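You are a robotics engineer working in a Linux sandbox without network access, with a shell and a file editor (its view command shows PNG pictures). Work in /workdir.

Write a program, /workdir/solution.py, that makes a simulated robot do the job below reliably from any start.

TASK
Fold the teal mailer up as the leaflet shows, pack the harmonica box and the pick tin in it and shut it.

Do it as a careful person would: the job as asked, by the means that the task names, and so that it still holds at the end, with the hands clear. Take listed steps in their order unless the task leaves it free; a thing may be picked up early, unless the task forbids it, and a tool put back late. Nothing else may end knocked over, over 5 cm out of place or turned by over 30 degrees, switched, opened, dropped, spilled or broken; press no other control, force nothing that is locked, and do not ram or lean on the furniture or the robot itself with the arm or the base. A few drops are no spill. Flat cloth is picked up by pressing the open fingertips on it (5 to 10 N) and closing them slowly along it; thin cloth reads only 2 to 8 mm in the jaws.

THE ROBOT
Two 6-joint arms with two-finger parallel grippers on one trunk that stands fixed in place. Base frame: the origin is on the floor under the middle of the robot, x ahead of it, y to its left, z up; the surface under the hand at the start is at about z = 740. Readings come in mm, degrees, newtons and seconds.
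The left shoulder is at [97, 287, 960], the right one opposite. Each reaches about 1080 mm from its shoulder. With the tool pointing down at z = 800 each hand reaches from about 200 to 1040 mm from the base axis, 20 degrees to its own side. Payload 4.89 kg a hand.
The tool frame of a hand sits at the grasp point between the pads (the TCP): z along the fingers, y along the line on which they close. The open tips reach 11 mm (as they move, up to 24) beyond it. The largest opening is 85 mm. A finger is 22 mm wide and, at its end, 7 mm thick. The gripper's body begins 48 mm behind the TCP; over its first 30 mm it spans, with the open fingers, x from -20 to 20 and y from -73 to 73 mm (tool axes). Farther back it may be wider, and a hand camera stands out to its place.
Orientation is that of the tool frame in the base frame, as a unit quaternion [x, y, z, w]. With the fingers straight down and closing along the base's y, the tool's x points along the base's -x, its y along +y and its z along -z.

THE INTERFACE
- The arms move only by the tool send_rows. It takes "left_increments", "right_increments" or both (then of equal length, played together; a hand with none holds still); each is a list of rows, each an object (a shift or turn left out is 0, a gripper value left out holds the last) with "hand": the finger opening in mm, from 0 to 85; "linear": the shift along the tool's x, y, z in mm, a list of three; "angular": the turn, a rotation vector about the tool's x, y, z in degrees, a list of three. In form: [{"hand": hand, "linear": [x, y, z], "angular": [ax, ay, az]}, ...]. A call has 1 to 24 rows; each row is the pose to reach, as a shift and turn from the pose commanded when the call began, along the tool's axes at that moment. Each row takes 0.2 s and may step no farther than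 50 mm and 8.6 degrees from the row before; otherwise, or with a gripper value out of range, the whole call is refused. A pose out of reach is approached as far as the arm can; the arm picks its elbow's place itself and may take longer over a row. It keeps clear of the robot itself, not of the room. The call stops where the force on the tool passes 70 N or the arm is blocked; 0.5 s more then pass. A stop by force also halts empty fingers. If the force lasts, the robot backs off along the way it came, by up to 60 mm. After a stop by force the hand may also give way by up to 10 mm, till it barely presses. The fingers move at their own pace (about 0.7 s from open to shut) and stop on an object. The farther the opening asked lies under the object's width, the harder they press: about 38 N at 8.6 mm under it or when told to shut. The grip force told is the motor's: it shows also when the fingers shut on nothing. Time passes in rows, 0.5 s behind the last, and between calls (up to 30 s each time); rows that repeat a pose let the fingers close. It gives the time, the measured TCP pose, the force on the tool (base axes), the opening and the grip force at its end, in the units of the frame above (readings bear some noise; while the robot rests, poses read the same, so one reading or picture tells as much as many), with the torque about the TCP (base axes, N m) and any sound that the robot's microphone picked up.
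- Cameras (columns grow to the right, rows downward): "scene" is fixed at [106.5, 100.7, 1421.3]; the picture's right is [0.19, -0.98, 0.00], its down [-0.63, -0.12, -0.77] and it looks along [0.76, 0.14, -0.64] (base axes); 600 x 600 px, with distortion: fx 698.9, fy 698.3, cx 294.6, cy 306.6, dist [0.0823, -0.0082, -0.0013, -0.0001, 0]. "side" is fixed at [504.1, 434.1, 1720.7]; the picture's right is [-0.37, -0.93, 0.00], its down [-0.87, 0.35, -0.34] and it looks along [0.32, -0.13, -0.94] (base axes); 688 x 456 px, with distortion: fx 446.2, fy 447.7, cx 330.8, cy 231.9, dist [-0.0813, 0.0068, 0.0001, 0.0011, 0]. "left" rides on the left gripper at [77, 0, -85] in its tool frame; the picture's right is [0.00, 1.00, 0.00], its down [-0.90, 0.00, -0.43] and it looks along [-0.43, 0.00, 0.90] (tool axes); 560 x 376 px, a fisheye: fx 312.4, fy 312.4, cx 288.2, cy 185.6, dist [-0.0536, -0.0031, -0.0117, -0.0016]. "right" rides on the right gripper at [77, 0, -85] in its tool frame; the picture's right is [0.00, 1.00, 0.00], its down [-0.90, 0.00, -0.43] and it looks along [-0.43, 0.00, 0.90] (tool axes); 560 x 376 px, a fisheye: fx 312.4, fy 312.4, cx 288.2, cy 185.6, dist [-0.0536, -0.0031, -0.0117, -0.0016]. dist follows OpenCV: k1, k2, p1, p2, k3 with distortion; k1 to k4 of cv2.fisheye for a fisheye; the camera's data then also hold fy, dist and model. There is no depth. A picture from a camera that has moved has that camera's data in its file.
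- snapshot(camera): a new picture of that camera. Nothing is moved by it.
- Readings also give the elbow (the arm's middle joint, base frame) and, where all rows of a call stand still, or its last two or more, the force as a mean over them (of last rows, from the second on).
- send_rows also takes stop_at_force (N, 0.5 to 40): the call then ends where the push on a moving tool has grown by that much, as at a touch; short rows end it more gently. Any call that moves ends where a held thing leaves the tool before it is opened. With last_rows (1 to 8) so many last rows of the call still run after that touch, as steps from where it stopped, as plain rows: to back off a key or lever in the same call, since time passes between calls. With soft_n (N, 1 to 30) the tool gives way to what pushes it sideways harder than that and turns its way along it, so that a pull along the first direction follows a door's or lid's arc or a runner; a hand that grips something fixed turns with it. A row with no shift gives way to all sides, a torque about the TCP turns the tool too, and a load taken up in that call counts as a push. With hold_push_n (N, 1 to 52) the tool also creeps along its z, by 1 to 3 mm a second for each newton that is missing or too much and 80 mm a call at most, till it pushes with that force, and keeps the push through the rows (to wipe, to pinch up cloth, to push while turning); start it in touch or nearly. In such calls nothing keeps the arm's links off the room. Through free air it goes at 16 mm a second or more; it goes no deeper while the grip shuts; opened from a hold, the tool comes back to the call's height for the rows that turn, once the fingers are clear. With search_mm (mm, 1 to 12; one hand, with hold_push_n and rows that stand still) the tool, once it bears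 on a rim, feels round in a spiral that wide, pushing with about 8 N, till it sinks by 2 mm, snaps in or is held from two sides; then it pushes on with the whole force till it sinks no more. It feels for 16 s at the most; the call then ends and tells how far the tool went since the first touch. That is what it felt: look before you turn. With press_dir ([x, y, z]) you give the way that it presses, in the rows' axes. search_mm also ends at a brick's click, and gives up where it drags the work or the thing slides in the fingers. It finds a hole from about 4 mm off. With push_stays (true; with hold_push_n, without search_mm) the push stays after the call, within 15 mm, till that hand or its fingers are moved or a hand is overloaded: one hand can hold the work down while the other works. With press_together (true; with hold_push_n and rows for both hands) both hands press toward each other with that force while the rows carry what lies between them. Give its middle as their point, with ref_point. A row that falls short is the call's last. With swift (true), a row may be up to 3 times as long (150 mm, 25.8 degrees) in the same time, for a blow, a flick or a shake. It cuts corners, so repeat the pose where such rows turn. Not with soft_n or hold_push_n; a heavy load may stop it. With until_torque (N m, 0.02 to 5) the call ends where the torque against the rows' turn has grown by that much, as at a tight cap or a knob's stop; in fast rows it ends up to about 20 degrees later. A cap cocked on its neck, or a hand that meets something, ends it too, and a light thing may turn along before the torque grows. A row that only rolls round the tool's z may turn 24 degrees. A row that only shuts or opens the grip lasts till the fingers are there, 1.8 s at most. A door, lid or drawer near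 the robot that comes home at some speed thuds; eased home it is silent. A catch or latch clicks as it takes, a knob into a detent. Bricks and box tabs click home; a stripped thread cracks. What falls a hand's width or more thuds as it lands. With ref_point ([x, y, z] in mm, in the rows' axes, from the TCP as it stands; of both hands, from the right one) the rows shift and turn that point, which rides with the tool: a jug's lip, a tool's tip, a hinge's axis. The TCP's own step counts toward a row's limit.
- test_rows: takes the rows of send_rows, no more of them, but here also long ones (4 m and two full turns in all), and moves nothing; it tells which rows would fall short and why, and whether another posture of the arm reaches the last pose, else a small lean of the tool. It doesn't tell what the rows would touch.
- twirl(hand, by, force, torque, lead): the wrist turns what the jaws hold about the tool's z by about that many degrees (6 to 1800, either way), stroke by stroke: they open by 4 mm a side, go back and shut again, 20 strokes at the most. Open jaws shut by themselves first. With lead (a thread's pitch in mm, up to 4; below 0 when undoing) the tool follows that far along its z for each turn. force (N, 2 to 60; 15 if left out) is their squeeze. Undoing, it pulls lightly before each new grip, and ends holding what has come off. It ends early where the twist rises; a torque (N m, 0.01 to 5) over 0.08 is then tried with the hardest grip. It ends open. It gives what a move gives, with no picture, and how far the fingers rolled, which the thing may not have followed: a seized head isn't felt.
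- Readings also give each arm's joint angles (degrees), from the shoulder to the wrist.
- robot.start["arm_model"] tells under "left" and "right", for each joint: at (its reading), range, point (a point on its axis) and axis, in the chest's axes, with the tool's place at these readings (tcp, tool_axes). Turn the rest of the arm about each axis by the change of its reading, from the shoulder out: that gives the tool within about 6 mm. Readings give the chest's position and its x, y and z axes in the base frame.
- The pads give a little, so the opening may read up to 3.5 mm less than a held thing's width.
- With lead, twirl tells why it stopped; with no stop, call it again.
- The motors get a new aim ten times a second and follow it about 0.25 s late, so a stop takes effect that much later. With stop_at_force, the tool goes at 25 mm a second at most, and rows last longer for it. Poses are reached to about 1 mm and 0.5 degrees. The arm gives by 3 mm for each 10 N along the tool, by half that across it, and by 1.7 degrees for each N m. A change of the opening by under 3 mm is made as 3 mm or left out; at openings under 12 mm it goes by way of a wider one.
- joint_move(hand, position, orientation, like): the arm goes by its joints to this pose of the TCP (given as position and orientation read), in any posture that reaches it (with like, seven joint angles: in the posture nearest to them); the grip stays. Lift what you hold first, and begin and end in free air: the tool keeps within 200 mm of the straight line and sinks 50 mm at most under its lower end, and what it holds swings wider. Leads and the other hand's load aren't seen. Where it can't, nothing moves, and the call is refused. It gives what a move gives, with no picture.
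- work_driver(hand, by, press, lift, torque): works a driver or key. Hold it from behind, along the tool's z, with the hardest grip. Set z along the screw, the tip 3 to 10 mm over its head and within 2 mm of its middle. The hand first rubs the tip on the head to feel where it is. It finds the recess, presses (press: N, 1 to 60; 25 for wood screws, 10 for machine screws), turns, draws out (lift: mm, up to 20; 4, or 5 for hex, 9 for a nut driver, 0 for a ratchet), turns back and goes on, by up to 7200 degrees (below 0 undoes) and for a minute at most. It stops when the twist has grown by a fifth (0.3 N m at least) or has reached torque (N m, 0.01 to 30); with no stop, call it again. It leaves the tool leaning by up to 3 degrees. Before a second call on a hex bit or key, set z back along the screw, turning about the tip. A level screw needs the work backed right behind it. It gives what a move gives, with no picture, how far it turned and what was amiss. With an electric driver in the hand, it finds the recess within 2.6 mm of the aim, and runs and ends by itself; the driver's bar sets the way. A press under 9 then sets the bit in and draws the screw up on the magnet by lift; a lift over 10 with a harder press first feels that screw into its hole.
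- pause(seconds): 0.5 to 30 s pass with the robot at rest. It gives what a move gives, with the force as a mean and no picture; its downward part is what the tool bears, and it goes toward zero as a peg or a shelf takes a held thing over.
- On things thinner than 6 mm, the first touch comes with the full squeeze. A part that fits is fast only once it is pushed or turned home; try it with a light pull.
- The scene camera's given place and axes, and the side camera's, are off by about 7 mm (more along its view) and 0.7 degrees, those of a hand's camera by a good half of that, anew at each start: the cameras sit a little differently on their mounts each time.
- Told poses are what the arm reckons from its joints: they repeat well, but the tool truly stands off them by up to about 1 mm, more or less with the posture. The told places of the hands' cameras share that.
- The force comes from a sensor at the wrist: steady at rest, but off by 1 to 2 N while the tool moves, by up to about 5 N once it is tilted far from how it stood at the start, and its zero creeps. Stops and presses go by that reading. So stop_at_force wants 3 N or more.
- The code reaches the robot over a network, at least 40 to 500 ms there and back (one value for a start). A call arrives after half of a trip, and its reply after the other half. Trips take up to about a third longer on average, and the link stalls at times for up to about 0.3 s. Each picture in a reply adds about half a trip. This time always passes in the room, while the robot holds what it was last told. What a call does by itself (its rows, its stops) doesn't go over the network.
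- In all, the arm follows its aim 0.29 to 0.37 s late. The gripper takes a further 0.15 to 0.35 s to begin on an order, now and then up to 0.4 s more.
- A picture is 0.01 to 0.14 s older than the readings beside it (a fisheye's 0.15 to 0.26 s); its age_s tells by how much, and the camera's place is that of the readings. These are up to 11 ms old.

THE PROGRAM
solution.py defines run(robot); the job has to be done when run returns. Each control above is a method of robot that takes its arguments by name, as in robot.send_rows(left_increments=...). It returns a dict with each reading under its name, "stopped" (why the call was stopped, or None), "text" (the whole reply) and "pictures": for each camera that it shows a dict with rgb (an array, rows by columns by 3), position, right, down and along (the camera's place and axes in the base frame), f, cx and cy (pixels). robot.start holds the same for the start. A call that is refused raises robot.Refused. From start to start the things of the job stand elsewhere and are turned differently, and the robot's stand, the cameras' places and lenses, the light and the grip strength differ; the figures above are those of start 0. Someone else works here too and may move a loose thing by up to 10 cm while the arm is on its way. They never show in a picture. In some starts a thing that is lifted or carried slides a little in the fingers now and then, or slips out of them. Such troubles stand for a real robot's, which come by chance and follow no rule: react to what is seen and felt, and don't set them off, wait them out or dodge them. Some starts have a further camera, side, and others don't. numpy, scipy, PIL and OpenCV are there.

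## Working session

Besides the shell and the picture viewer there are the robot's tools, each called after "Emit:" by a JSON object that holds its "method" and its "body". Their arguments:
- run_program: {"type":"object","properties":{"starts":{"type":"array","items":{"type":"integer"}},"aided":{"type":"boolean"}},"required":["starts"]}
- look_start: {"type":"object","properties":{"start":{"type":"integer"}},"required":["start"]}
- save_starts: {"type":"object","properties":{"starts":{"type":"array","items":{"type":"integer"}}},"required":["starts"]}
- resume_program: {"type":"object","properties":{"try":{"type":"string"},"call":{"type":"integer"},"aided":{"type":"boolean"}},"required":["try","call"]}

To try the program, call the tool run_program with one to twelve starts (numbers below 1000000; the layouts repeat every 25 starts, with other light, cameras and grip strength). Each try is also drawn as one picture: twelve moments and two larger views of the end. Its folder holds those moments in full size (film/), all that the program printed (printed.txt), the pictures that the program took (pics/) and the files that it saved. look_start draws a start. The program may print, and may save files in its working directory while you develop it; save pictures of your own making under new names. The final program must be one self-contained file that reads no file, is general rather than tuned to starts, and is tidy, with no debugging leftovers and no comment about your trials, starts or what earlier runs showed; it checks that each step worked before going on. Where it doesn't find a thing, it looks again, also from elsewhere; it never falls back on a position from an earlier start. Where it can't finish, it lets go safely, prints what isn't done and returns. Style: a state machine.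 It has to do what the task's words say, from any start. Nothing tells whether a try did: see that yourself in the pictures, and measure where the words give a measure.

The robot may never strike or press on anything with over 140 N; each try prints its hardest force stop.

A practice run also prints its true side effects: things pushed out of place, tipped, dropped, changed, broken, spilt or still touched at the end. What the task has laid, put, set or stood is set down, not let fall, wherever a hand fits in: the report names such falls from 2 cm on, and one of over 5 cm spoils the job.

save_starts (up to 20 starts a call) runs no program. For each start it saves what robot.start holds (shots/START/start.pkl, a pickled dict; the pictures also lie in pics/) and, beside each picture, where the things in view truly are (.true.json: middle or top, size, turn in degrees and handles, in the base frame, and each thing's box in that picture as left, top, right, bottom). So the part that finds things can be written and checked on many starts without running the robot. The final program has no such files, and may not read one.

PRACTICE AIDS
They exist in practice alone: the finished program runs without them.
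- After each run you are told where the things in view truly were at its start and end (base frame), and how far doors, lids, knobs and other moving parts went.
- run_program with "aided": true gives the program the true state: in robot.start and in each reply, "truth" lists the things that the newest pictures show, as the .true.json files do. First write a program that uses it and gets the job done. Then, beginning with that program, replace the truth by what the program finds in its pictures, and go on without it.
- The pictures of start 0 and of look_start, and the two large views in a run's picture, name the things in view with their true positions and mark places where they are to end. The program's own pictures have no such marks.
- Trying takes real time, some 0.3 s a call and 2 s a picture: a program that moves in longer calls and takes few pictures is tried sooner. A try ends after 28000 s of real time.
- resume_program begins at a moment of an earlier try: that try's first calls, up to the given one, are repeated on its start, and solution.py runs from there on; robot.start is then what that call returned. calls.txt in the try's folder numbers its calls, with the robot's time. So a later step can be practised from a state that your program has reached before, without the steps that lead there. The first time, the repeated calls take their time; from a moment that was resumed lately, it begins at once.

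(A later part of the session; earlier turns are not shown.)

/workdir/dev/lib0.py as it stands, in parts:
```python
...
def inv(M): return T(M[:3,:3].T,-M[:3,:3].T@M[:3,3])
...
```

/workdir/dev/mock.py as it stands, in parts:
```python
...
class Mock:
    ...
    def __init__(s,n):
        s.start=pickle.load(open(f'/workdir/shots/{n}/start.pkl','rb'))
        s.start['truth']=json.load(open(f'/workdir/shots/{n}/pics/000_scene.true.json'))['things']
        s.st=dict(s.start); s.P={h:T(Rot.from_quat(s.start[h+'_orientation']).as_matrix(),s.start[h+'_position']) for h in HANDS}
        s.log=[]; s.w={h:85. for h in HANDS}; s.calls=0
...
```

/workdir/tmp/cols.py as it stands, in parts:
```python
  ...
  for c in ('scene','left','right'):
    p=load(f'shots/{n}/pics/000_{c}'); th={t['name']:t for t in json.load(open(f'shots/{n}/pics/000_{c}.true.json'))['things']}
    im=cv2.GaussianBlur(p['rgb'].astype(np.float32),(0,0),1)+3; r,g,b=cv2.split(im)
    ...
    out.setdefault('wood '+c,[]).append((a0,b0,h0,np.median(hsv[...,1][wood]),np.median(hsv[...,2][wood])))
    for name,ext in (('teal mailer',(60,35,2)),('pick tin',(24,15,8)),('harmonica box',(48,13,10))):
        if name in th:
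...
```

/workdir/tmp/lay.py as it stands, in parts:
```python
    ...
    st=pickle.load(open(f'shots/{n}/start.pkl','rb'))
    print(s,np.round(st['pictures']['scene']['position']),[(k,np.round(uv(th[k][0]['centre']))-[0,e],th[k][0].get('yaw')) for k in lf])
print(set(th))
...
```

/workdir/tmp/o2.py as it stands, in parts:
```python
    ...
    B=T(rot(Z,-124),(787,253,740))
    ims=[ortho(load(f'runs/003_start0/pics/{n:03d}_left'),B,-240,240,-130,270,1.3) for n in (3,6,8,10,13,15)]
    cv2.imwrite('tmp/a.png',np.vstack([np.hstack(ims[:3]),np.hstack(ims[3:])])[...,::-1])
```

View /workdir/tmp/b.png

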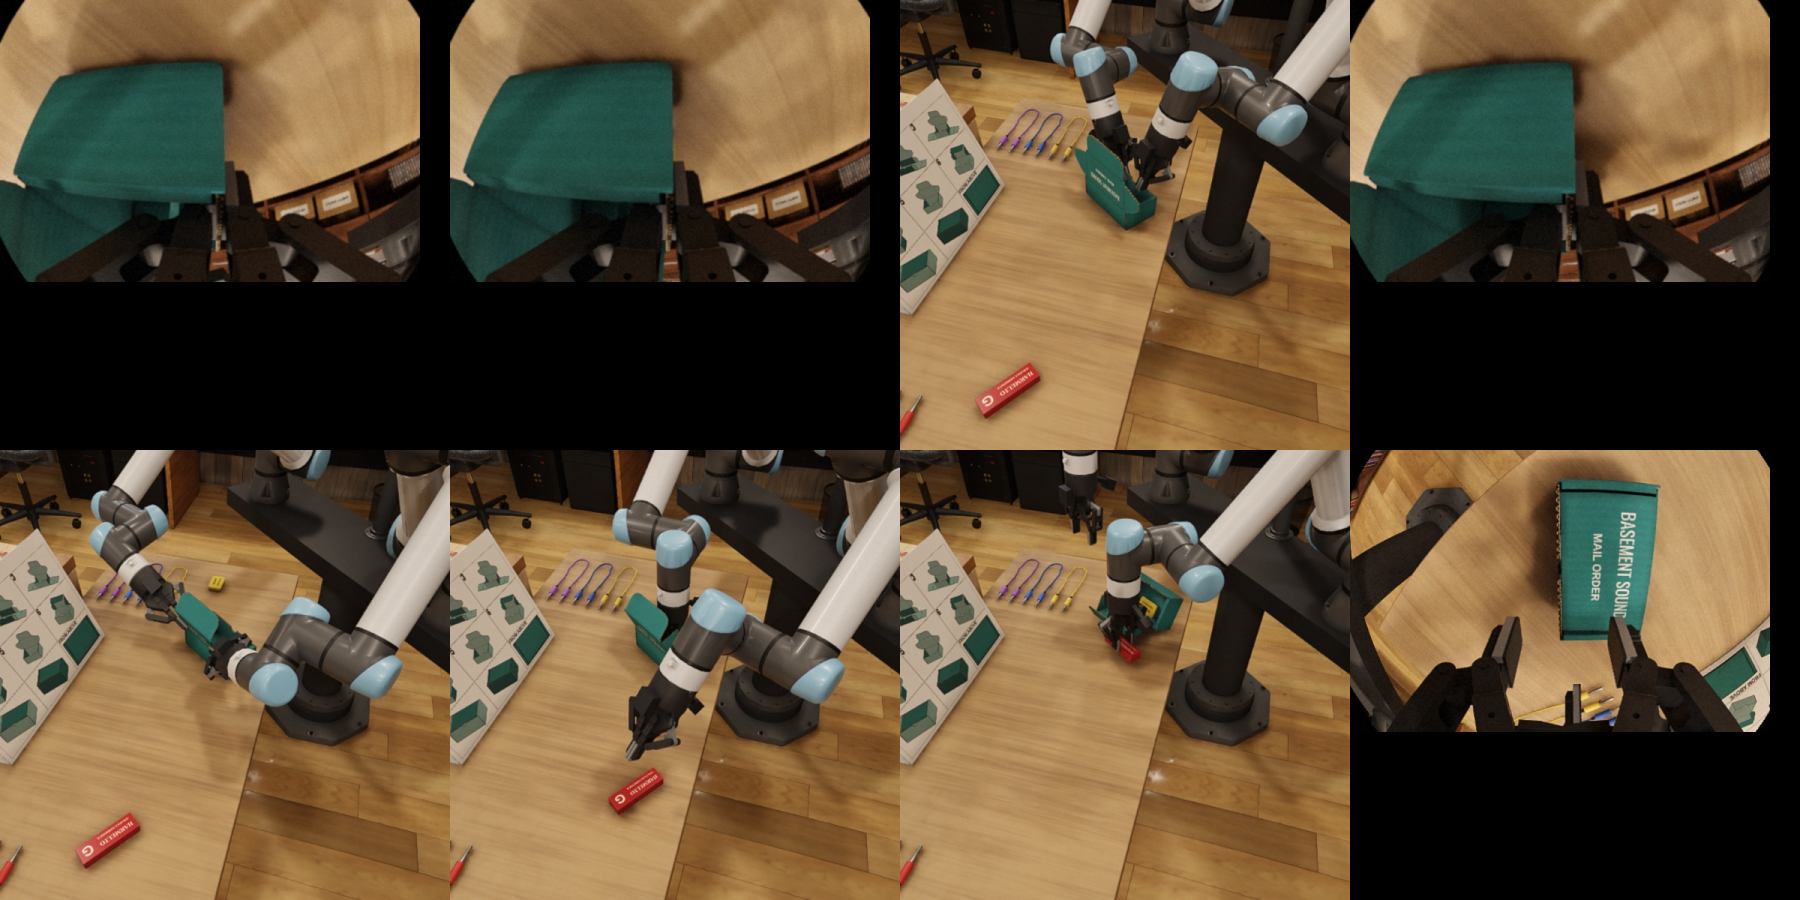

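```bash
mkdir -p /workdir/src; cd /workdir/src; cat > a_geometry.py <<'E'
import math

import cv2
import numpy as np
from scipy.spatial.transform import Rotation

# ---------------------------------------------------------------- geometry
# Lengths are in mm, angles in degrees; a pose is a 4 x 4 matrix.

X, Y, Z = np.eye(3)
ORIGIN = np.zeros(3)
TABLE_Z = 740.0


def vec(*values):
    return np.array(values, float)


def unit(v):
    return np.asarray(v, float) / np.linalg.norm(v)


def cos_sin(angle):
    return math.cos(math.radians(angle)), math.sin(math.radians(angle))


def wrap(angle, period=360):
    return (angle + period / 2) % period - period / 2


def steps(start, end, size):
    """Evenly spaced values after start, up to and including end."""
    return list(np.linspace(start, end, max(1, math.ceil(abs(end - start) / size)) + 1)[1:])


def rotation(turn):
    return cv2.Rodrigues(np.radians(np.asarray(turn, float)))[0]


def turn_of(pose):
    return np.degrees(Rotation.from_matrix(pose[:3, :3]).as_rotvec())


def yaw_of(pose):
    return math.degrees(math.atan2(pose[1, 0], pose[0, 0]))


def frame(axes, point):
    pose = np.eye(4)
    pose[:3, :3], pose[:3, 3] = axes, point
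    return pose


def shift(*point):
    return frame(np.eye(3), point)


def about(point, axis, angle):
    axes = rotation(unit(axis) * angle)
    return frame(axes, point - axes @ point)


def planar(x, y, yaw, z=0.0):
    return frame(rotation(Z * yaw), (x, y, z))


def inverse(pose):
    return frame(pose[:3, :3].T, -pose[:3, :3].T @ pose[:3, 3])


def apply(pose, points):
    return np.asarray(points, float) @ pose[:3, :3].T + pose[:3, 3]


def blend(a, b, part):
    axes = a[:3, :3] @ rotation(part * turn_of(inverse(a) @ b))
    return frame(axes, a[:3, 3] * (1 - part) + b[:3, 3] * part)


def distance(a, b):
    return float(np.linalg.norm(a[:3, 3] - b[:3, 3]))


E
cat > b_things.py <<'E'
# ---------------------------------------------------------------- the things
# The mailer's frame sits under the middle of its floor: y runs toward the lid and x to the
# right. A side is +1 (right) or -1 (left). A fold's angle is 0 where the card is flat.

CARD = 3.0
HALF_LENGTH, HALF_WIDTH = 83.1, 45.5
EAR_X, WING_X, LID_Y, TUCK_Y = 80.0, 71.4, 106.4, 194.0
SIDE_NAME = {1: "right", -1: "left"}


def rectangle(x0, x1, y0, y1):
    return [(x0, y0), (x1, y0), (x1, y1), (x0, y1)]


def mailer_panels():
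    """Each panel's parent, a point on its crease, the crease's axis and its flat outline."""
    tuck = [(66.5, TUCK_Y), (66.5, 233), (61, 245), (49, 250)]
    ear = [(EAR_X, 48), (117, 48), (120.6, 52), (120.6, 88), (96.5, 102), (EAR_X, 103.5)]
    wing = [(WING_X, 108.7), (78, 110), (87, 113), (97, 118), (108.5, 129), (122, 145.5),
            (122, 168), (WING_X, 186)]
    panels = {
        "floor": (None, None, None, rectangle(-HALF_LENGTH, HALF_LENGTH, -HALF_WIDTH, HALF_WIDTH)),
        "front": ("floor", (0, -HALF_WIDTH), -X, rectangle(-EAR_X, EAR_X, -105.5, -HALF_WIDTH)),
        "back": ("floor", (0, HALF_WIDTH), X, rectangle(-EAR_X, EAR_X, HALF_WIDTH, LID_Y)),
        "lid": ("back", (0, LID_Y), X, rectangle(-WING_X, WING_X, LID_Y, TUCK_Y)),
        "tuck": ("lid", (0, TUCK_Y), X, tuck + [(-x, y) for x, y in tuck[::-1]]),
    }
    for side, name in SIDE_NAME.items():
        for part, parent, outline in (
                ("front ear", "front", [(x, -y) for x, y in ear]),
                ("back ear", "back", ear),
                ("wing", "lid", wing),
                ("outer", "floor", rectangle(HALF_LENGTH, 144.3, -HALF_WIDTH, HALF_WIDTH)),
                ("top", name + " outer", rectangle(144.3, 151.1, -42.5, 42.5)),
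                ("inner", name + " top", [(151.1, -42.5), (210, -39.7), (210, 39.7), (151.1, 42.5)])):
            outline = [(side * x, y) for x, y in outline]
            panels[f"{name} {part}"] = (parent, (outline[0][0], 0), -side * Y, outline)
    return panels


PANELS = mailer_panels()


def crease(panel, angle):
    """The motion of a panel against its parent when it is folded by the angle."""
    _, point, axis, _ = PANELS[panel]
    return about(vec(*point, CARD / 2), axis, angle)


def ring(outline, z, spacing):
    """Points along a closed outline, and the same points moved a little along it."""
    points, ahead = [], []
    for a, b in zip(outline, outline[1:] + outline[:1]):
        a, b = vec(*a, z), vec(*b, z)
        count = max(1, round(np.linalg.norm(b - a) / spacing))
        points += [a + (b - a) * (k + 0.5) / count for k in range(count)]
        ahead += [point + unit(b - a) for point in points[-count:]]
    return np.array([points, ahead])


class Thing:
    """A coloured thing on the table, with what is believed of its place in `state`."""

    def __init__(self, name, colour):
        self.name, self.colour = name, colour
        self.state = {"x": 0.0, "y": 0.0, "yaw": 0.0}

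    def pose(self, state=None):
        state = state or self.state
        return planar(state["x"], state["y"], state["yaw"], TABLE_Z + state.get("z", 0.0))

    def put(self, pose):
        self.state.update(x=pose[0, 3], y=pose[1, 3], yaw=yaw_of(pose))


class Mailer(Thing):
    """The card as a tree of panels; the state also holds the angle of each fold."""

    period = 360

    def __init__(self):
        super().__init__("mailer", "teal")
        self.state.update({panel: 0.0 for panel in PANELS if panel != "floor"})
        self.faces = {(panel, z): (np.array([(x, y, z) for x, y in data[3]]), ring(data[3], z, 5))
                      for panel, data in PANELS.items() for z in (0.0, CARD)}

    def frames(self, state):
        frames = {"floor": self.pose(state)}
        for panel, (parent, *_) in PANELS.items():
            if parent:
                frames[panel] = frames[parent] @ crease(panel, state[panel])
        return frames

    def parts(self, frames, eye):
        """The faces turned to the eye: each one's frame name, corners and outline points."""
        for panel, pose in frames.items():
            upper = (eye - pose[:3, 3]) @ pose[:3, 2] > CARD / 2
            yield (panel, *self.faces[panel, CARD if upper else 0.0])


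class Item(Thing):
    """A small block. Of one with dull sides, only the top counts as coloured."""

    period = 180

    def __init__(self, name, colour, size, corner, bright_sides):
        super().__init__(name, colour)
        self.length, self.width, self.height = size
        x, y = self.length / 2, self.width / 2
        half = [(x, corner - y), (x, y - corner), (x - corner, y), (corner - x, y)]
        outline = half + [(-a, -b) for a, b in half]
        levels = (0.0, self.height) if bright_sides else (self.height,)
        self.corners = np.array([(a, b, z) for a, b in outline for z in levels])
        self.outline = np.concatenate([ring(outline, z, 3) for z in levels], axis=1)

    def frames(self, state):
        return {"body": self.pose(state)}

    def parts(self, frames, eye):
        yield "body", self.corners, self.outline


E
cat > c_vision.py <<'E'
# ---------------------------------------------------------------- vision

CAMERAS = ("scene", "left", "right")
MOUNT_SPREAD = {"scene": (10, 1.0), "left": (5, 0.5), "right": (5, 0.5)}
PLACE_SPREAD = {"x": 10.0, "y": 10.0, "yaw": 5.0}
ITEM_HUES = {"yellow": (6, 30), "red": (-55, -14)}


def sample(image, pixels):
    """Bilinear samples of an image at a table of pixel places; 0 outside it."""
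    pixels = pixels.astype(np.float32)
    return cv2.remap(image, pixels[..., 0], pixels[..., 1], cv2.INTER_LINEAR)


class View:
    """A picture with its lens, and its colours sorted against the colour of the wood."""

    def __init__(self, camera, picture, mounts):
        self.camera, self.lens, self.mounts = camera, picture, mounts
        self.told = frame(np.column_stack([picture[k] for k in ("right", "down", "along")]),
                          picture["position"])
        self.rgb = cv2.GaussianBlur(np.asarray(picture["rgb"], np.float32), (0, 0), 0.7) + 1
        hue, saturation, value = cv2.split(cv2.cvtColor(self.rgb / 256, cv2.COLOR_RGB2HSV))
        red, green, blue = cv2.split(self.rgb)
        warm = (hue > 15) & (hue < 50) & (saturation > 0.15) & (value > 0.1)
        warm = warm if warm.any() else value > 0
        tint = wrap(hue - np.median(hue[warm]))
        lit = (saturation > 0.14) & (value > 0.25 * np.median(value[warm]))
        self.masks = {colour: lit & (tint > low) & (tint < high)
                      for colour, (low, high) in ITEM_HUES.items()}
        self.masks["teal"] = (hue > 135) & (hue < 190) & (saturation > 0.25) & (value > 0.05)
        self.wood = (lit & (tint > -14) & (tint < 6) & (saturation > 0.5 * np.median(saturation[warm]))
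                     & (value > 0.35 * np.median(value[warm])))
        # These measures are 0 on wood, lit or shaded, and rise with the colour's share of a pixel.
        ratio = np.median((green - blue)[warm]) / max(np.median((red - green)[warm]), 1.0)
        yellow = green - blue - ratio * (red - green)
        self.measures = {"teal": green - np.median((green / red)[warm]) * red,
                         "yellow": yellow, "red": -yellow}

    def pose(self, mounts=None):
        error = [(mounts or self.mounts)[self.camera, k] for k in range(6)]
        return self.told @ frame(rotation(error[3:]), error[:3])

    def project(self, points, mounts=None):
        x, y, z = np.moveaxis(apply(inverse(self.pose(mounts)), points), -1, 0)
        lens, k = self.lens, self.lens.get("dist", np.zeros(5))
        if lens.get("model") == "fisheye":
            radius = np.hypot(x, y) + 1e-9
            off_axis = np.arctan2(radius, z)
            seen, t = off_axis < 1.05, np.minimum(off_axis, 1.2)
            scale = t * (1 + t**2 * (k[0] + t**2 * (k[1] + t**2 * (k[2] + t**2 * k[3])))) / radius
            u, v = x * scale, y * scale
        else:
            a, b = np.clip(x / np.maximum(z, 1), -1, 1), np.clip(y / np.maximum(z, 1), -1, 1)
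            r2 = a * a + b * b
            seen, scale = r2 < 1, 1 + r2 * (k[0] + r2 * (k[1] + r2 * k[4]))
            u = a * scale + 2 * k[2] * a * b + k[3] * (r2 + 2 * a * a)
            v = b * scale + 2 * k[3] * a * b + k[2] * (r2 + 2 * b * b)
        push = np.where(seen, 1.0, 1.5)
        return np.stack([lens["f"] * u * push + lens["cx"],
                         lens.get("fy", lens["f"]) * v * push + lens["cy"]], -1)

    def evidence(self, colour):
        """+1 on the colour, -1 on bare wood, 0 on whatever may hide a thing."""
        return self.masks[colour].astype(np.float32) - self.wood

    def silhouette(self, thing, state):
        mask, frames = np.zeros(self.wood.shape, np.uint8), thing.frames(state)
        for name, corners, outline in thing.parts(frames, self.pose()[:3, 3]):
            pixels = self.project(apply(frames[name], np.vstack([corners, outline[0]])))
            cv2.fillConvexPoly(mask, cv2.convexHull(np.int32(pixels * 8)), 1, shift=3)
        return mask

    def tally(self, thing, state):
        """Pixels that bear the state out, and pixels that speak against it."""
        inside = self.silhouette(thing, state)
        own = self.masks[thing.colour]
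        near = cv2.dilate(inside, np.ones((25, 25), np.uint8)) > cv2.dilate(inside, None)
        core = cv2.erode(inside, None) > 0
        return vec((own & core).sum(), (self.wood & core).sum() + (own & near).sum())

    def edges(self, thing, state, reach):
        """Points on the thing's silhouette, with the colour edge found across each of them."""
        frames, covered = thing.frames(state), self.silhouette(thing, state).astype(np.float32)
        own, wood = self.masks[thing.colour].astype(np.float32), self.wood.astype(np.float32)
        offsets = np.arange(-reach - 4, reach + 4.1, 0.5)
        for name, _, outline in thing.parts(frames, self.pose()[:3, 3]):
            pixels, ahead = self.project(apply(frames[name], outline))
            normals = (ahead - pixels)[:, ::-1] * (1, -1)
            normals /= np.linalg.norm(normals, axis=1, keepdims=True) + 1e-9
            normals *= np.sign(((pixels - pixels.mean(0)) * normals).sum(1))[:, None]
            lines = pixels[:, None] + offsets[:, None] * normals[:, None]
            free = sample(covered, lines[:, len(offsets) // 2 + 3:][:, :7]).max(1) < 0.5
            level = sample(self.measures[thing.colour], lines)
            fall = level[:, 6:-10] - level[:, 10:-6]
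            fall *= (sample(own, lines)[:, 2:-14] > 0.5) & (sample(wood, lines)[:, 16:] > 0.5)
            best = fall.argmax(1)
            good = free & (fall.max(1) > 0.2 * np.abs(level).max(1)) & (fall.max(1) > 2)
            weight = np.where(np.abs(np.arange(fall.shape[1]) - best[:, None]) <= 3,
                              np.maximum(fall - 0.5 * fall.max(1, keepdims=True), 0), 0)[good]
            if good.any():
                found = weight @ offsets[8:-8] / weight.sum(1)
                yield name, outline[0][good], pixels[good] + found[:, None] * normals[good], normals[good]


def agreement(thing, views, state=None):
    """The share of the telling pixels that bear the state out."""
    pro, contra = sum(view.tally(thing, state or thing.state) for view in views)
    return pro / (pro + contra + 30)


def refine(thing, views, spread, reaches=(9, 5, 3), mounts=()):
    """Fit the state's entries named in spread, and the named cameras' mounts, to the edges.

    Returns the number of edge points that fit and the uncertainty left in each entry.
    """
    spread = dict(spread)
    spread.update({(camera, k): MOUNT_SPREAD[camera][k // 3] for camera in mounts for k in range(6)})
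    known = {**views[0].mounts, **thing.state}
    keys, sigma = list(spread), vec(*spread.values())
    prior = vec(*[known[key] for key in keys])
    change, centre = np.zeros(len(keys)), np.where([key in views[0].mounts for key in keys], -prior / sigma, 0)

    def values(change):
        return {**known, **dict(zip(keys, prior + change * sigma))}

    def misses(change):
        state = values(change)
        frames = thing.frames(state)
        return np.concatenate([((view.project(np.vstack([apply(frames[name], points)
                                                         for name, points, *_ in parts]), state)
                                 - targets) * normals).sum(1) for view, parts, targets, normals in matches])

    for reach in reaches:
        matches = []
        for view in views:
            parts = list(view.edges(thing, thing.state, reach))
            if parts:
                matches.append((view, parts, *(np.vstack([part[k] for part in parts]) for k in (2, 3))))
        if not matches:
            return 0, spread
        miss = misses(change)
        slope = np.column_stack([(misses(change + 0.01 * row) - miss) / 0.01 for row in np.eye(len(keys))])
        step = np.zeros(len(keys))
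        for width in np.geomspace(reach, reach / 4, 5):
            weight = 0.3 / (1 + ((miss + slope @ step) / width) ** 2) ** 2
            normal = slope.T @ (weight[:, None] * slope) + np.eye(len(keys))
            step = -np.linalg.solve(normal, slope.T @ (weight * miss) + change - centre)
        change = change + step
        for key, value in zip(keys, prior + change * sigma):
            (views[0].mounts if key in views[0].mounts else thing.state)[key] = value
    doubt = np.sqrt(np.diag(np.linalg.inv(normal))) * sigma
    return int((np.abs(miss + slope @ step) < 1.5).sum()), dict(zip(keys, doubt))


def search(thing, views, area, yaws, height, cell):
    """Move the thing to where its silhouette best covers its colour.

    area is a pose on the table with the half sizes of the patch in which its origin may lie.
    """
    centre, *half = area
    margin = int((270 if isinstance(thing, Mailer) else 90) / cell)
    xs, ys = (np.arange(-int(h / cell) - margin, int(h / cell) + margin + 1) * cell for h in half)
    grid = np.stack(np.broadcast_arrays(xs[None], ys[:, None], height), -1)
    maps = [sample(view.evidence(thing.colour), view.project(apply(centre, grid))) for view in views]
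    origin, best = apply(inverse(centre), thing.pose()[:3, 3]), (-np.inf,)
    for yaw in yaws:
        frames, score = thing.frames({**thing.state, "yaw": yaw}), 0
        for view, evidence in zip(views, maps):
            eye = apply(inverse(centre), view.pose()[:3, 3])
            stamp = np.zeros((2 * margin + 1,) * 2, np.float32)
            for name, corners, _ in thing.parts(frames, view.pose()[:3, 3]):
                rays = apply(inverse(centre) @ frames[name], corners) - eye
                cast = eye + rays * (height - eye[2]) / np.minimum(rays[:, 2:], -1) - origin
                cv2.fillConvexPoly(stamp, cv2.convexHull(np.int32(cast[:, :2] / cell + margin + 0.5)), 1)
            score = score + cv2.matchTemplate(evidence, stamp, cv2.TM_CCORR)
        _, top, _, (column, row) = cv2.minMaxLoc(score)
        best = max(best, (top, yaw, xs[column + margin], ys[row + margin]))
    x, y, _ = apply(centre, (*best[2:], 0))
    thing.state.update(x=x, y=y, yaw=best[1])


E
cat > ../dev/vt.py <<'E'
import sys,glob,json,time
exec(''.join(open(f).read() for f in sorted(glob.glob('/workdir/src/[abc]_*.py'))))
np.set_printoptions(precision=1,suppress=True,linewidth=200)
def load(f):
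    f=f[:-4] if f.endswith('.png') else f
    p=json.load(open(f+'.json'))
    for k in ('position','right','down','along','dist'): p[k]=np.array(p[k])
    p['rgb']=cv2.imread(f+'.png')[...,::-1].copy(); return p
def mounts(): return {(c,k):0. for c in CAMERAS for k in range(6)}
def view(f,m): return View(f.replace('.png','').split('_')[-1],load(f),m)
def truth(n):
    th={}
    for f in glob.glob(f'/workdir/shots/{n}/pics/*.true.json'):
        for t in json.load(open(f))['things']: th[t['name']]=t
    return th
def over(v,thing,sc=1,reach=3):
    im=cv2.resize(np.ascontiguousarray(v.lens['rgb'][...,::-1]),None,fx=sc,fy=sc,interpolation=cv2.INTER_CUBIC); F=thing.frames(thing.state)
    for n,c,o in thing.parts(F,v.pose()[:3,3]):
        for p in v.project(apply(F[n],o[0])): cv2.circle(im,tuple(np.int32((p+.5)*sc-.5+.5).tolist()),0 if sc<2 else 1,(255,0,255),-1)
    for n,P,t,nr in v.edges(thing,thing.state,reach):
        for p in t: cv2.circle(im,tuple(np.int32((p+.5)*sc).tolist()),1,(0,255,255),-1)
    return im
def mont(ims,cols,fn='/workdir/tmp/a.png'):
    H=max(i.shape[0] for i in ims); W=max(i.shape[1] for i in ims)
    ims=[cv2.copyMakeBorder(i,0,H-i.shape[0],0,W-i.shape[1],cv2.BORDER_CONSTANT) for i in ims]
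    while len(ims)%cols: ims.append(ims[0]*0)
    cv2.imwrite(fn,np.vstack([np.hstack(ims[i:i+cols]) for i in range(0,len(ims),cols)]))
AREA=(planar(740*.707+330*.707,740*.707-330*.707,-135,TABLE_Z),560,220)
def err(th,t): return vec(th.state['x']-t['centre'][0],th.state['y']-t['centre'][1],wrap(th.state['yaw']-t['yaw'],th.period))
E
cd ..; cat > tmp/t1.py <<'E'
exec(open('/workdir/dev/vt.py').read())
for n in range(40):
    m=mounts(); vs=[view(f'shots/{n}/pics/000_{c}',m) for c in CAMERAS]; th=truth(n); M=Mailer(); t0=time.time()
    M.put(AREA[0]); search(M,vs,AREA,range(0,360,8),3,6); e0=err(M,th['teal mailer']); t1=time.time()
    k,d=refine(M,vs,PLACE_SPREAD,(16,10,6,3,3),CAMERAS); t2=time.time()
    print(n,e0,err(M,th['teal mailer']),k,'%.1f %.1f'%(d['x'],d['y']),['%.2f'%agreement(M,[v]) for v in vs],'%.1fs %.1fs'%(t1-t0,t2-t1))
E
python3 tmp/t1.py
```

```text
0 [-5.1 -5.6  4. ] [-2.7 -2.5  0.4] 780 3.3 3.6 ['1.00', '0.97', '0.96'] 0.2s 0.2s
1 [11.6  5.  -3. ] [-2.4 -4.2  0.4] 720 3.4 3.8 ['1.00', '1.00', '0.97'] 0.2s 0.2s
2 [2.2 5.5 0. ] [ 0.1  0.8 -0.1] 709 3.4 3.6 ['1.00', '0.95', '0.95'] 0.2s 0.3s
3 [4.3 1.5 0. ] [0.  3.  0.1] 697 3.4 3.8 ['1.00', '0.99', '0.99'] 0.3s 0.3s
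4 [ 1.2 -0.5  1. ] [-1.   0.8 -0.4] 643 3.5 3.9 ['1.00', '0.99', '0.94'] 0.2s 0.3s
5 [ 4.2 -4.5  3. ] [ 0.1 -1.4  0.3] 734 3.4 3.5 ['1.00', '1.00', '1.00'] 0.4s 0.4s
6 [ 5.3 -0.2  2. ] [-0.3  0.1  0.2] 734 3.3 3.6 ['1.00', '1.00', '0.97'] 0.4s 0.5s
7 [ 2.7 -0.3  0. ] [ 0.7 -1.1  0.2] 776 3.3 3.5 ['1.00', '1.00', '0.99'] 0.4s 0.4s
8 [-0.1  5.  -3. ] [-2.4  1.5 -0.3] 699 3.4 3.5 ['1.00', '0.89', '0.94'] 0.2s 0.2s
9 [-2.1 -1.1 -3. ] [-2.9  1.6 -0.3] 746 3.4 3.6 ['1.00', '0.93', '0.93'] 0.2s 0.3s
10 [ -1.3 -12.4   3. ] [-1.5 -7.3 -0.8] 752 3.4 3.7 ['1.00', '0.97', '0.95'] 0.3s 0.3s
11 [ 4.2  8.6 -3. ] [-1.1  3.7  0.3] 692 3.4 3.5 ['1.00', '0.94', '0.97'] 0.3s 0.3s
12 [-1.3  1.5  0. ] [-5.  -0.7  0.3] 738 3.3 3.7 ['1.00', '0.95', '0.99'] 0.3s 0.3s
13 [-0.5 -2.1 -1. ] [ 0.1  0.7 -0.2] 722 3.4 3.6 ['1.00', '0.99', '0.99'] 0.3s 0.3s
14 [ 5.4  4.3 -2. ] [ 3. -0. -0.] 723 3.4 3.5 ['1.00', '0.93', '0.97'] 0.3s 0.3s
15 [ 9.9 -1.6 -3. ] [0.4 0.5 0. ] 733 3.4 3.5 ['1.00', '1.00', '0.96'] 0.3s 0.3s
16 [-2.5  9.9  3. ] [0.8 2.6 0. ] 712 3.4 3.5 ['1.00', '0.96', '0.97'] 0.3s 0.3s
17 [ 0.7  6.4 -1. ] [-2.   3.4  0.2] 671 3.4 3.6 ['1.00', '0.99', '0.96'] 0.3s 0.3s
18 [ 3.2  2.1 -2. ] [ 0.3  1.1 -0.1] 743 3.4 3.5 ['1.00', '0.94', '0.96'] 0.3s 0.3s
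19 [-5.1 -1.1  0. ] [-2.4 -3.4  0.3] 747 3.4 3.6 ['1.00', '0.99', '0.99'] 0.3s 0.3s
20 [-7.3 -0.   0. ] [-1.1 -0.7  0. ] 725 3.4 3.6 ['1.00', '0.96', '0.99'] 0.3s 0.3s
21 [ 6.4 -0.7  3. ] [ 0.9 -1.8  0.1] 727 3.5 3.7 ['1.00', '0.94', '1.00'] 0.3s 0.3s
22 [13.1  2.6 -3. ] [-0.7 -1.8  0.2] 767 3.5 3.7 ['1.00', '0.96', '0.95'] 0.3s 0.3s
23 [-0.8 -0.9  4. ] [-0.5 -2.  -0.1] 712 3.4 3.8 ['1.00', '0.99', '0.98'] 0.3s 0.3s
24 [ 4.5 -5.7 -1. ] [-2.4 -2.5  0.1] 744 3.4 3.6 ['1.00', '1.00', '0.90'] 0.3s 0.3s
25 [3.4 2.9 4. ] [ 1.3 -2.   0.5] 742 3.4 3.5 ['1.00', '0.96', '0.97'] 0.3s 0.3s
26 [-5.4  5.  -3. ] [-4.4  2.   0.6] 677 3.5 3.9 ['1.00', '0.92', '1.00'] 0.3s 0.3s
27 [2.2 5.5 0. ] [ 1.1  0.9 -0.2] 735 3.3 3.7 ['1.00', '0.93', '0.92'] 0.3s 0.3s
28 [-8.5 -2.8  0. ] [-0.9 -1.  -0. ] 733 3.4 3.6 ['1.00', '0.99', '0.97'] 0.3s 0.3s
29 [ 5.4 -4.7  1. ] [-1.8  1.  -0.4] 712 3.4 3.6 ['1.00', '0.92', '0.94'] 0.3s 0.3s
30 [ 4.2 -4.5  3. ] [-1.1 -1.5  0.2] 752 3.4 3.5 ['1.00', '0.94', '0.96'] 0.3s 0.3s
31 [-3.2 -0.2  2. ] [-2.6 -1.8  0.2] 747 3.4 3.8 ['1.00', '0.96', '0.94'] 0.3s 0.3s
32 [ 2.7 -0.3  0. ] [-2.6 -0.7  0.2] 729 3.5 3.5 ['1.00', '0.99', '0.97'] 0.3s 0.3s
33 [-0.1  5.  -3. ] [-1.1  0.4 -0.3] 715 3.4 3.7 ['1.00', '0.91', '0.93'] 0.3s 0.3s
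34 [-6.3  3.1 -3. ] [ 0.4 -2.1 -0.4] 691 3.4 3.7 ['1.00', '0.97', '0.95'] 0.3s 0.3s
35 [2.9 8.8 3. ] [ 4.3 -0.6 -0.5] 693 3.4 3.7 ['1.00', '1.00', '0.99'] 0.3s 0.3s
36 [ 0.   4.4 -3. ] [-6.2  2.7  0.5] 750 3.3 3.5 ['1.00', '0.95', '0.97'] 0.3s 0.3s
37 [-5.5 -2.7  0. ] [-4.8 -0.4  0.5] 728 3.4 3.5 ['1.00', '0.99', '0.96'] 0.3s 0.3s
38 [-0.5 -2.1 -1. ] [0.5 2.1 0. ] 762 3.5 3.5 ['1.00', '0.98', '0.98'] 0.3s 0.3s
39 [-3.1  4.3 -2. ] [0.9 0.7 0. ] 691 3.4 3.6 ['1.00', '0.93', '0.98'] 0.3s 0.3s
```

```bash
cd /workdir; cat > tmp/t2.py <<'E'
exec(open('/workdir/dev/vt.py').read())
np.set_printoptions(precision=2)
res={}
for d,n,fs in [(f'runs/015_start{n}',n,['000_scene','000_left','000_right','002_left','005_left','008_left','009_right']) for n in (4,7,10,15)]+[('runs/003_start0',0,['000_scene','000_right']+['%03d_left'%k for k in (0,3,6,8,10,13,15)])]:
    m=mounts(); vs=[view(f'{d}/pics/{f}',m) for f in fs]; th=truth(n); M=Mailer()
    M.put(AREA[0]); search(M,vs[:3],AREA,range(0,360,8),3,6); t1=time.time()
    k,dd=refine(M,vs,PLACE_SPREAD,(16,10,6,3,3),CAMERAS); t2=time.time()
    print(n,err(M,th['teal mailer']),k,'%.2f %.2f %.2f'%(dd['x'],dd['y'],dd['yaw']),['%.2f'%agreement(M,[v]) for v in vs],'%.1fs'%(t2-t1),[vec(*[m[c,k] for k in range(6)]) for c in ('left',)])
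    F=M.frames(M.state); rr=[]
    for v in vs:
        r=[]
        for name,P,t,nr in v.edges(M,M.state,5):
            px=v.project(apply(F[name],P)); e=((t-px)*nr).sum(1); r+=list(e)
            sc=np.linalg.norm(v.project(apply(F[name],P+(.7,.7,0)))-px,axis=1)
            if v.camera!='scene':
                for p,a,s in zip(P,e,sc): res.setdefault((name,round(p[0],1),round(p[1],1)),[]).append(a/s)
        rr.append('%.2f/%.2f'%(np.median(r),np.median(np.abs(r))))
    print('    ',rr)
    if n==4: mont([over(vs[3],M,1.7),over(vs[4],M,1.7)],2,'tmp/b.png')
im=np.full((800,900,3),255,np.uint8)
for (name,x,y),e in res.items():
    e=np.median(e); c=(int(450+2*x),int(540-2*y)); cv2.circle(im,c,1,(0,0,0),-1)
    if abs(e)>.45: cv2.putText(im,'%.1f'%abs(e),(c[0]+2,c[1]+3),0,.3,(0,0,255) if e>0 else (255,0,0))
cv2.imwrite('tmp/a.png',im)
E
python3 tmp/t2.py
```

```text
4 [-0.22 -0.1  -0.34] 1429 0.34 0.35 0.10 ['1.00', '0.99', '0.94', '1.00', '0.99', '0.97', '1.00'] 0.6s [array([ 3.98,  4.13, -2.03,  0.1 , -0.11,  0.13])]
     ['-0.01/0.25', '0.02/0.21', '0.03/0.17', '-0.06/0.63', '0.51/0.58', '0.19/0.32', '0.06/0.21']
7 [-0.18  1.52  0.42] 1493 0.30 0.34 0.09 ['1.00', '1.00', '0.99', '1.00', '0.99', '1.00', '1.00'] 0.6s [array([ 0.56, -2.37,  4.45, -0.05,  0.09, -0.11])]
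     ['0.05/0.25', '0.06/0.29', '0.08/0.23', '0.17/0.42', '0.04/0.24', '0.15/0.32', '0.18/0.38']
10 [ 0.64 -3.12 -0.72] 1406 0.33 0.41 0.10 ['1.00', '0.97', '0.95', '1.00', '0.99', '0.95', '1.00'] 0.6s [array([ 2.63, -3.63,  8.68, -0.69,  0.02, -0.47])]
     ['0.03/0.25', '0.15/0.28', '0.04/0.21', '0.20/0.42', '0.40/0.55', '0.17/1.44', '0.04/0.17']
15 [-0.25 -0.16  0.14] 1538 0.31 0.36 0.09 ['1.00', '1.00', '0.96', '1.00', '1.00', '0.98', '0.98'] 0.4s [array([-2.85,  1.61, -1.18,  0.32,  0.08, -0.25])]
     ['0.01/0.23', '0.07/0.21', '0.02/0.18', '0.04/0.47', '0.25/0.55', '0.28/0.33', '0.27/0.36']
0 [ 0.11 -2.9   0.33] 1469 1.96 3.26 0.06 ['1.00', '0.96', '0.97', '0.99', '0.98', '0.99', '0.99', '0.99', '0.92'] 0.5s [array([ 1.44,  3.27,  3.15, -0.16,  0.26,  0.05])]
     ['0.06/0.31', '-0.01/0.18', '0.03/0.24', '0.09/0.45', '0.40/0.45', '0.07/0.59', '0.17/0.59', '0.02/0.59', '0.92/0.92']
```

View /workdir/tmp/a.png

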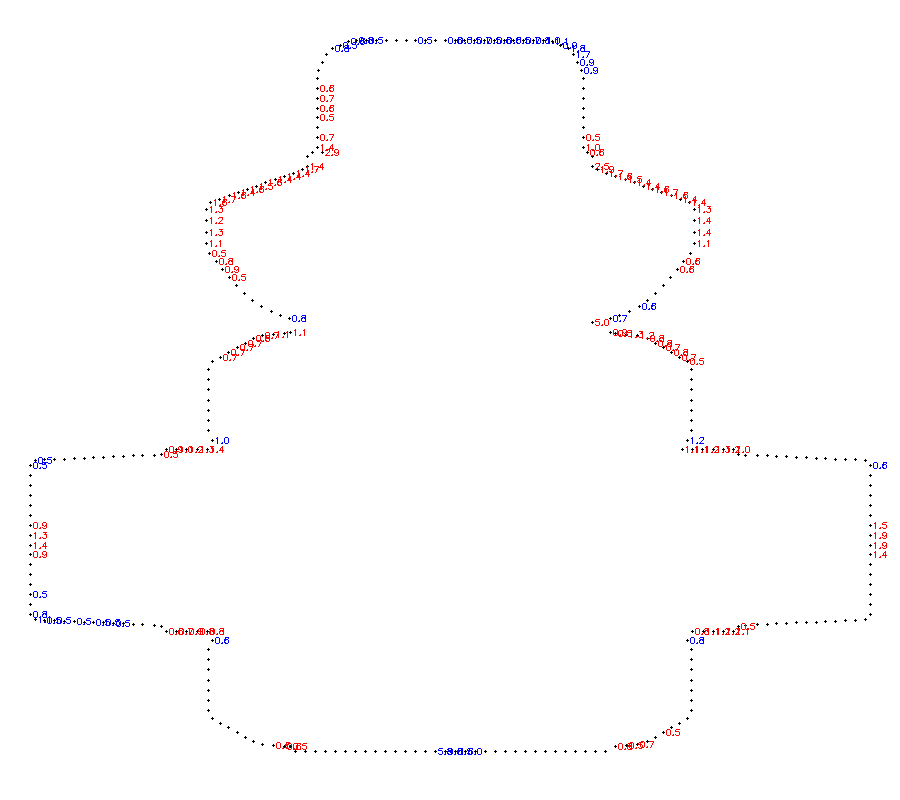

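```bash
cd /workdir; python3 - <<'E'
s=open('src/b_things.py').read()
s=s.replace('tuck = [(66.5, TUCK_Y), (66.5, 233), (61, 245), (49, 250)]','tuck = [(66.8, TUCK_Y), (66.8, 231), (60.5, 244), (48, 249.3)]')
s=s.replace('ear = [(EAR_X, 48), (117, 48), (120.6, 52), (120.6, 88), (96.5, 102), (EAR_X, 103.5)]','ear = [(EAR_X, 48), (116, 48), (120.6, 54), (120.6, 88.7), (97, 102.7), (EAR_X, 104.4)]')
s=s.replace('''(108.5, 129), (122, 145.5),
            (122, 168), (WING_X, 186)]''','''(109, 129), (118, 140),
            (123, 149), (123, 169.2), (WING_X, 187.7)]''').replace('(78, 110), (87, 113), (97, 118)','(87, 113.7), (97, 118.5)')
s=s.replace('rectangle(HALF_LENGTH, 144.3, -HALF_WIDTH, HALF_WIDTH)','rectangle(HALF_LENGTH, 144.3, -46.5, 46.5)').replace('(210, -39.7), (210, 39.7)','(209.7, -39.5), (209.7, 39.5)')
open('src/b_things.py','w').write(s)
E
sed -i "s/'005_left','008_left','009_right'/'005_left','009_right'/" tmp/t2.py; python3 tmp/t2.py; grep -h age_s runs/015_start10/pics/00[258]_left.json | head; cat runs/015_start10/calls.txt | head -12 | cut -c1-150
```

```text
4 [-0.1  -0.76 -0.34] 1200 0.42 0.37 0.11 ['1.00', '0.99', '0.94', '1.00', '0.99', '1.00'] 0.6s [array([ 3.17,  3.44, -2.22,  0.01, -0.08,  0.13])]
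     ['0.01/0.15', '0.06/0.17', '0.01/0.12', '-0.19/0.31', '0.26/0.32', '0.05/0.12']
7 [-0.31  1.16  0.51] 1353 0.36 0.50 0.10 ['1.00', '1.00', '0.99', '1.00', '0.99', '1.00'] 0.5s [array([ 0.3 , -2.44,  4.03, -0.  ,  0.09, -0.21])]
     ['0.03/0.12', '0.05/0.17', '0.05/0.14', '0.14/0.22', '-0.02/0.20', '0.12/0.21']
10 [ 0.32 -3.21 -0.59] 1334 0.41 0.35 0.11 ['1.00', '0.97', '0.95', '1.00', '0.99', '1.00'] 0.5s [array([ 3.5 , -3.79,  9.05, -0.62, -0.1 , -0.61])]
     ['-0.00/0.15', '0.12/0.23', '0.03/0.12', '0.05/0.25', '0.12/0.28', '0.00/0.12']
15 [-0.39 -0.88  0.18] 1357 0.38 0.39 0.09 ['1.00', '1.00', '0.96', '1.00', '1.00', '0.98'] 0.5s [array([-2.36,  0.55, -1.21,  0.23, -0.05, -0.32])]
     ['0.00/0.11', '0.09/0.13', '0.03/0.13', '0.02/0.21', '0.10/0.30', '0.10/0.20']
0 [-1.1  -2.99  0.34] 1511 1.85 3.25 0.06 ['1.00', '0.96', '0.98', '0.99', '0.98', '0.99', '0.99', '0.99', '0.92'] 0.7s [array([ 1.8 ,  2.04,  2.8 , -0.15,  0.2 ,  0.01])]
     ['0.05/0.15', '-0.01/0.12', '-0.03/0.12', '0.02/0.44', '0.51/0.53', '0.27/0.45', '0.01/0.45', '0.11/0.40', '0.29/0.43']
{"position": [744.9, 366.7, 1105.9], "right": [0.5744, 0.8186, 0.005], "down": [0.7377, -0.5202, 0.4304], "along": [0.3549, -0.2435, -0.9027], "f": 312.4, "cx": 288.2, "cy": 185.6, "fy": 312.4, "dist": [-0.0536, -0.0031, -0.0117, -0.0016], "model": "fisheye", "age_s": 0.229}
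{"position": [731.4, 298.1, 962.1], "right": [-0.5755, 0.8178, 0.0009], "down": [0.7392, 0.5199, 0.4282], "along": [0.3498, 0.2471, -0.9037], "f": 312.4, "cx": 288.2, "cy": 185.6, "fy": 312.4, "dist": [-0.0536, -0.0031, -0.0117, -0.0016], "model": "fisheye", "age_s": 0.224}
{"position": [568.2, 422.9, 989.8], "right": [0.7094, 0.7048, 0.0007], "down": [0.6348, -0.6394, 0.4338], "along": [0.3062, -0.3073, -0.901], "f": 312.4, "cx": 288.2, "cy": 185.6, "fy": 312.4, "dist": [-0.0536, -0.0031, -0.0117, -0.0016], "model": "fisheye", "age_s": 0.218}
1 2.7 s send_rows
2 2.8 s snapshot
3 3.0 s snapshot
4 5.4 s send_rows
5 5.5 s snapshot
6 8.2 s send_rows
7 8.2 s snapshot
8 8.3 s snapshot
9 10.0 s send_rows
10 12.3 s send_rows
11 13.3 s send_rows
12 14.9 s send_rows
```

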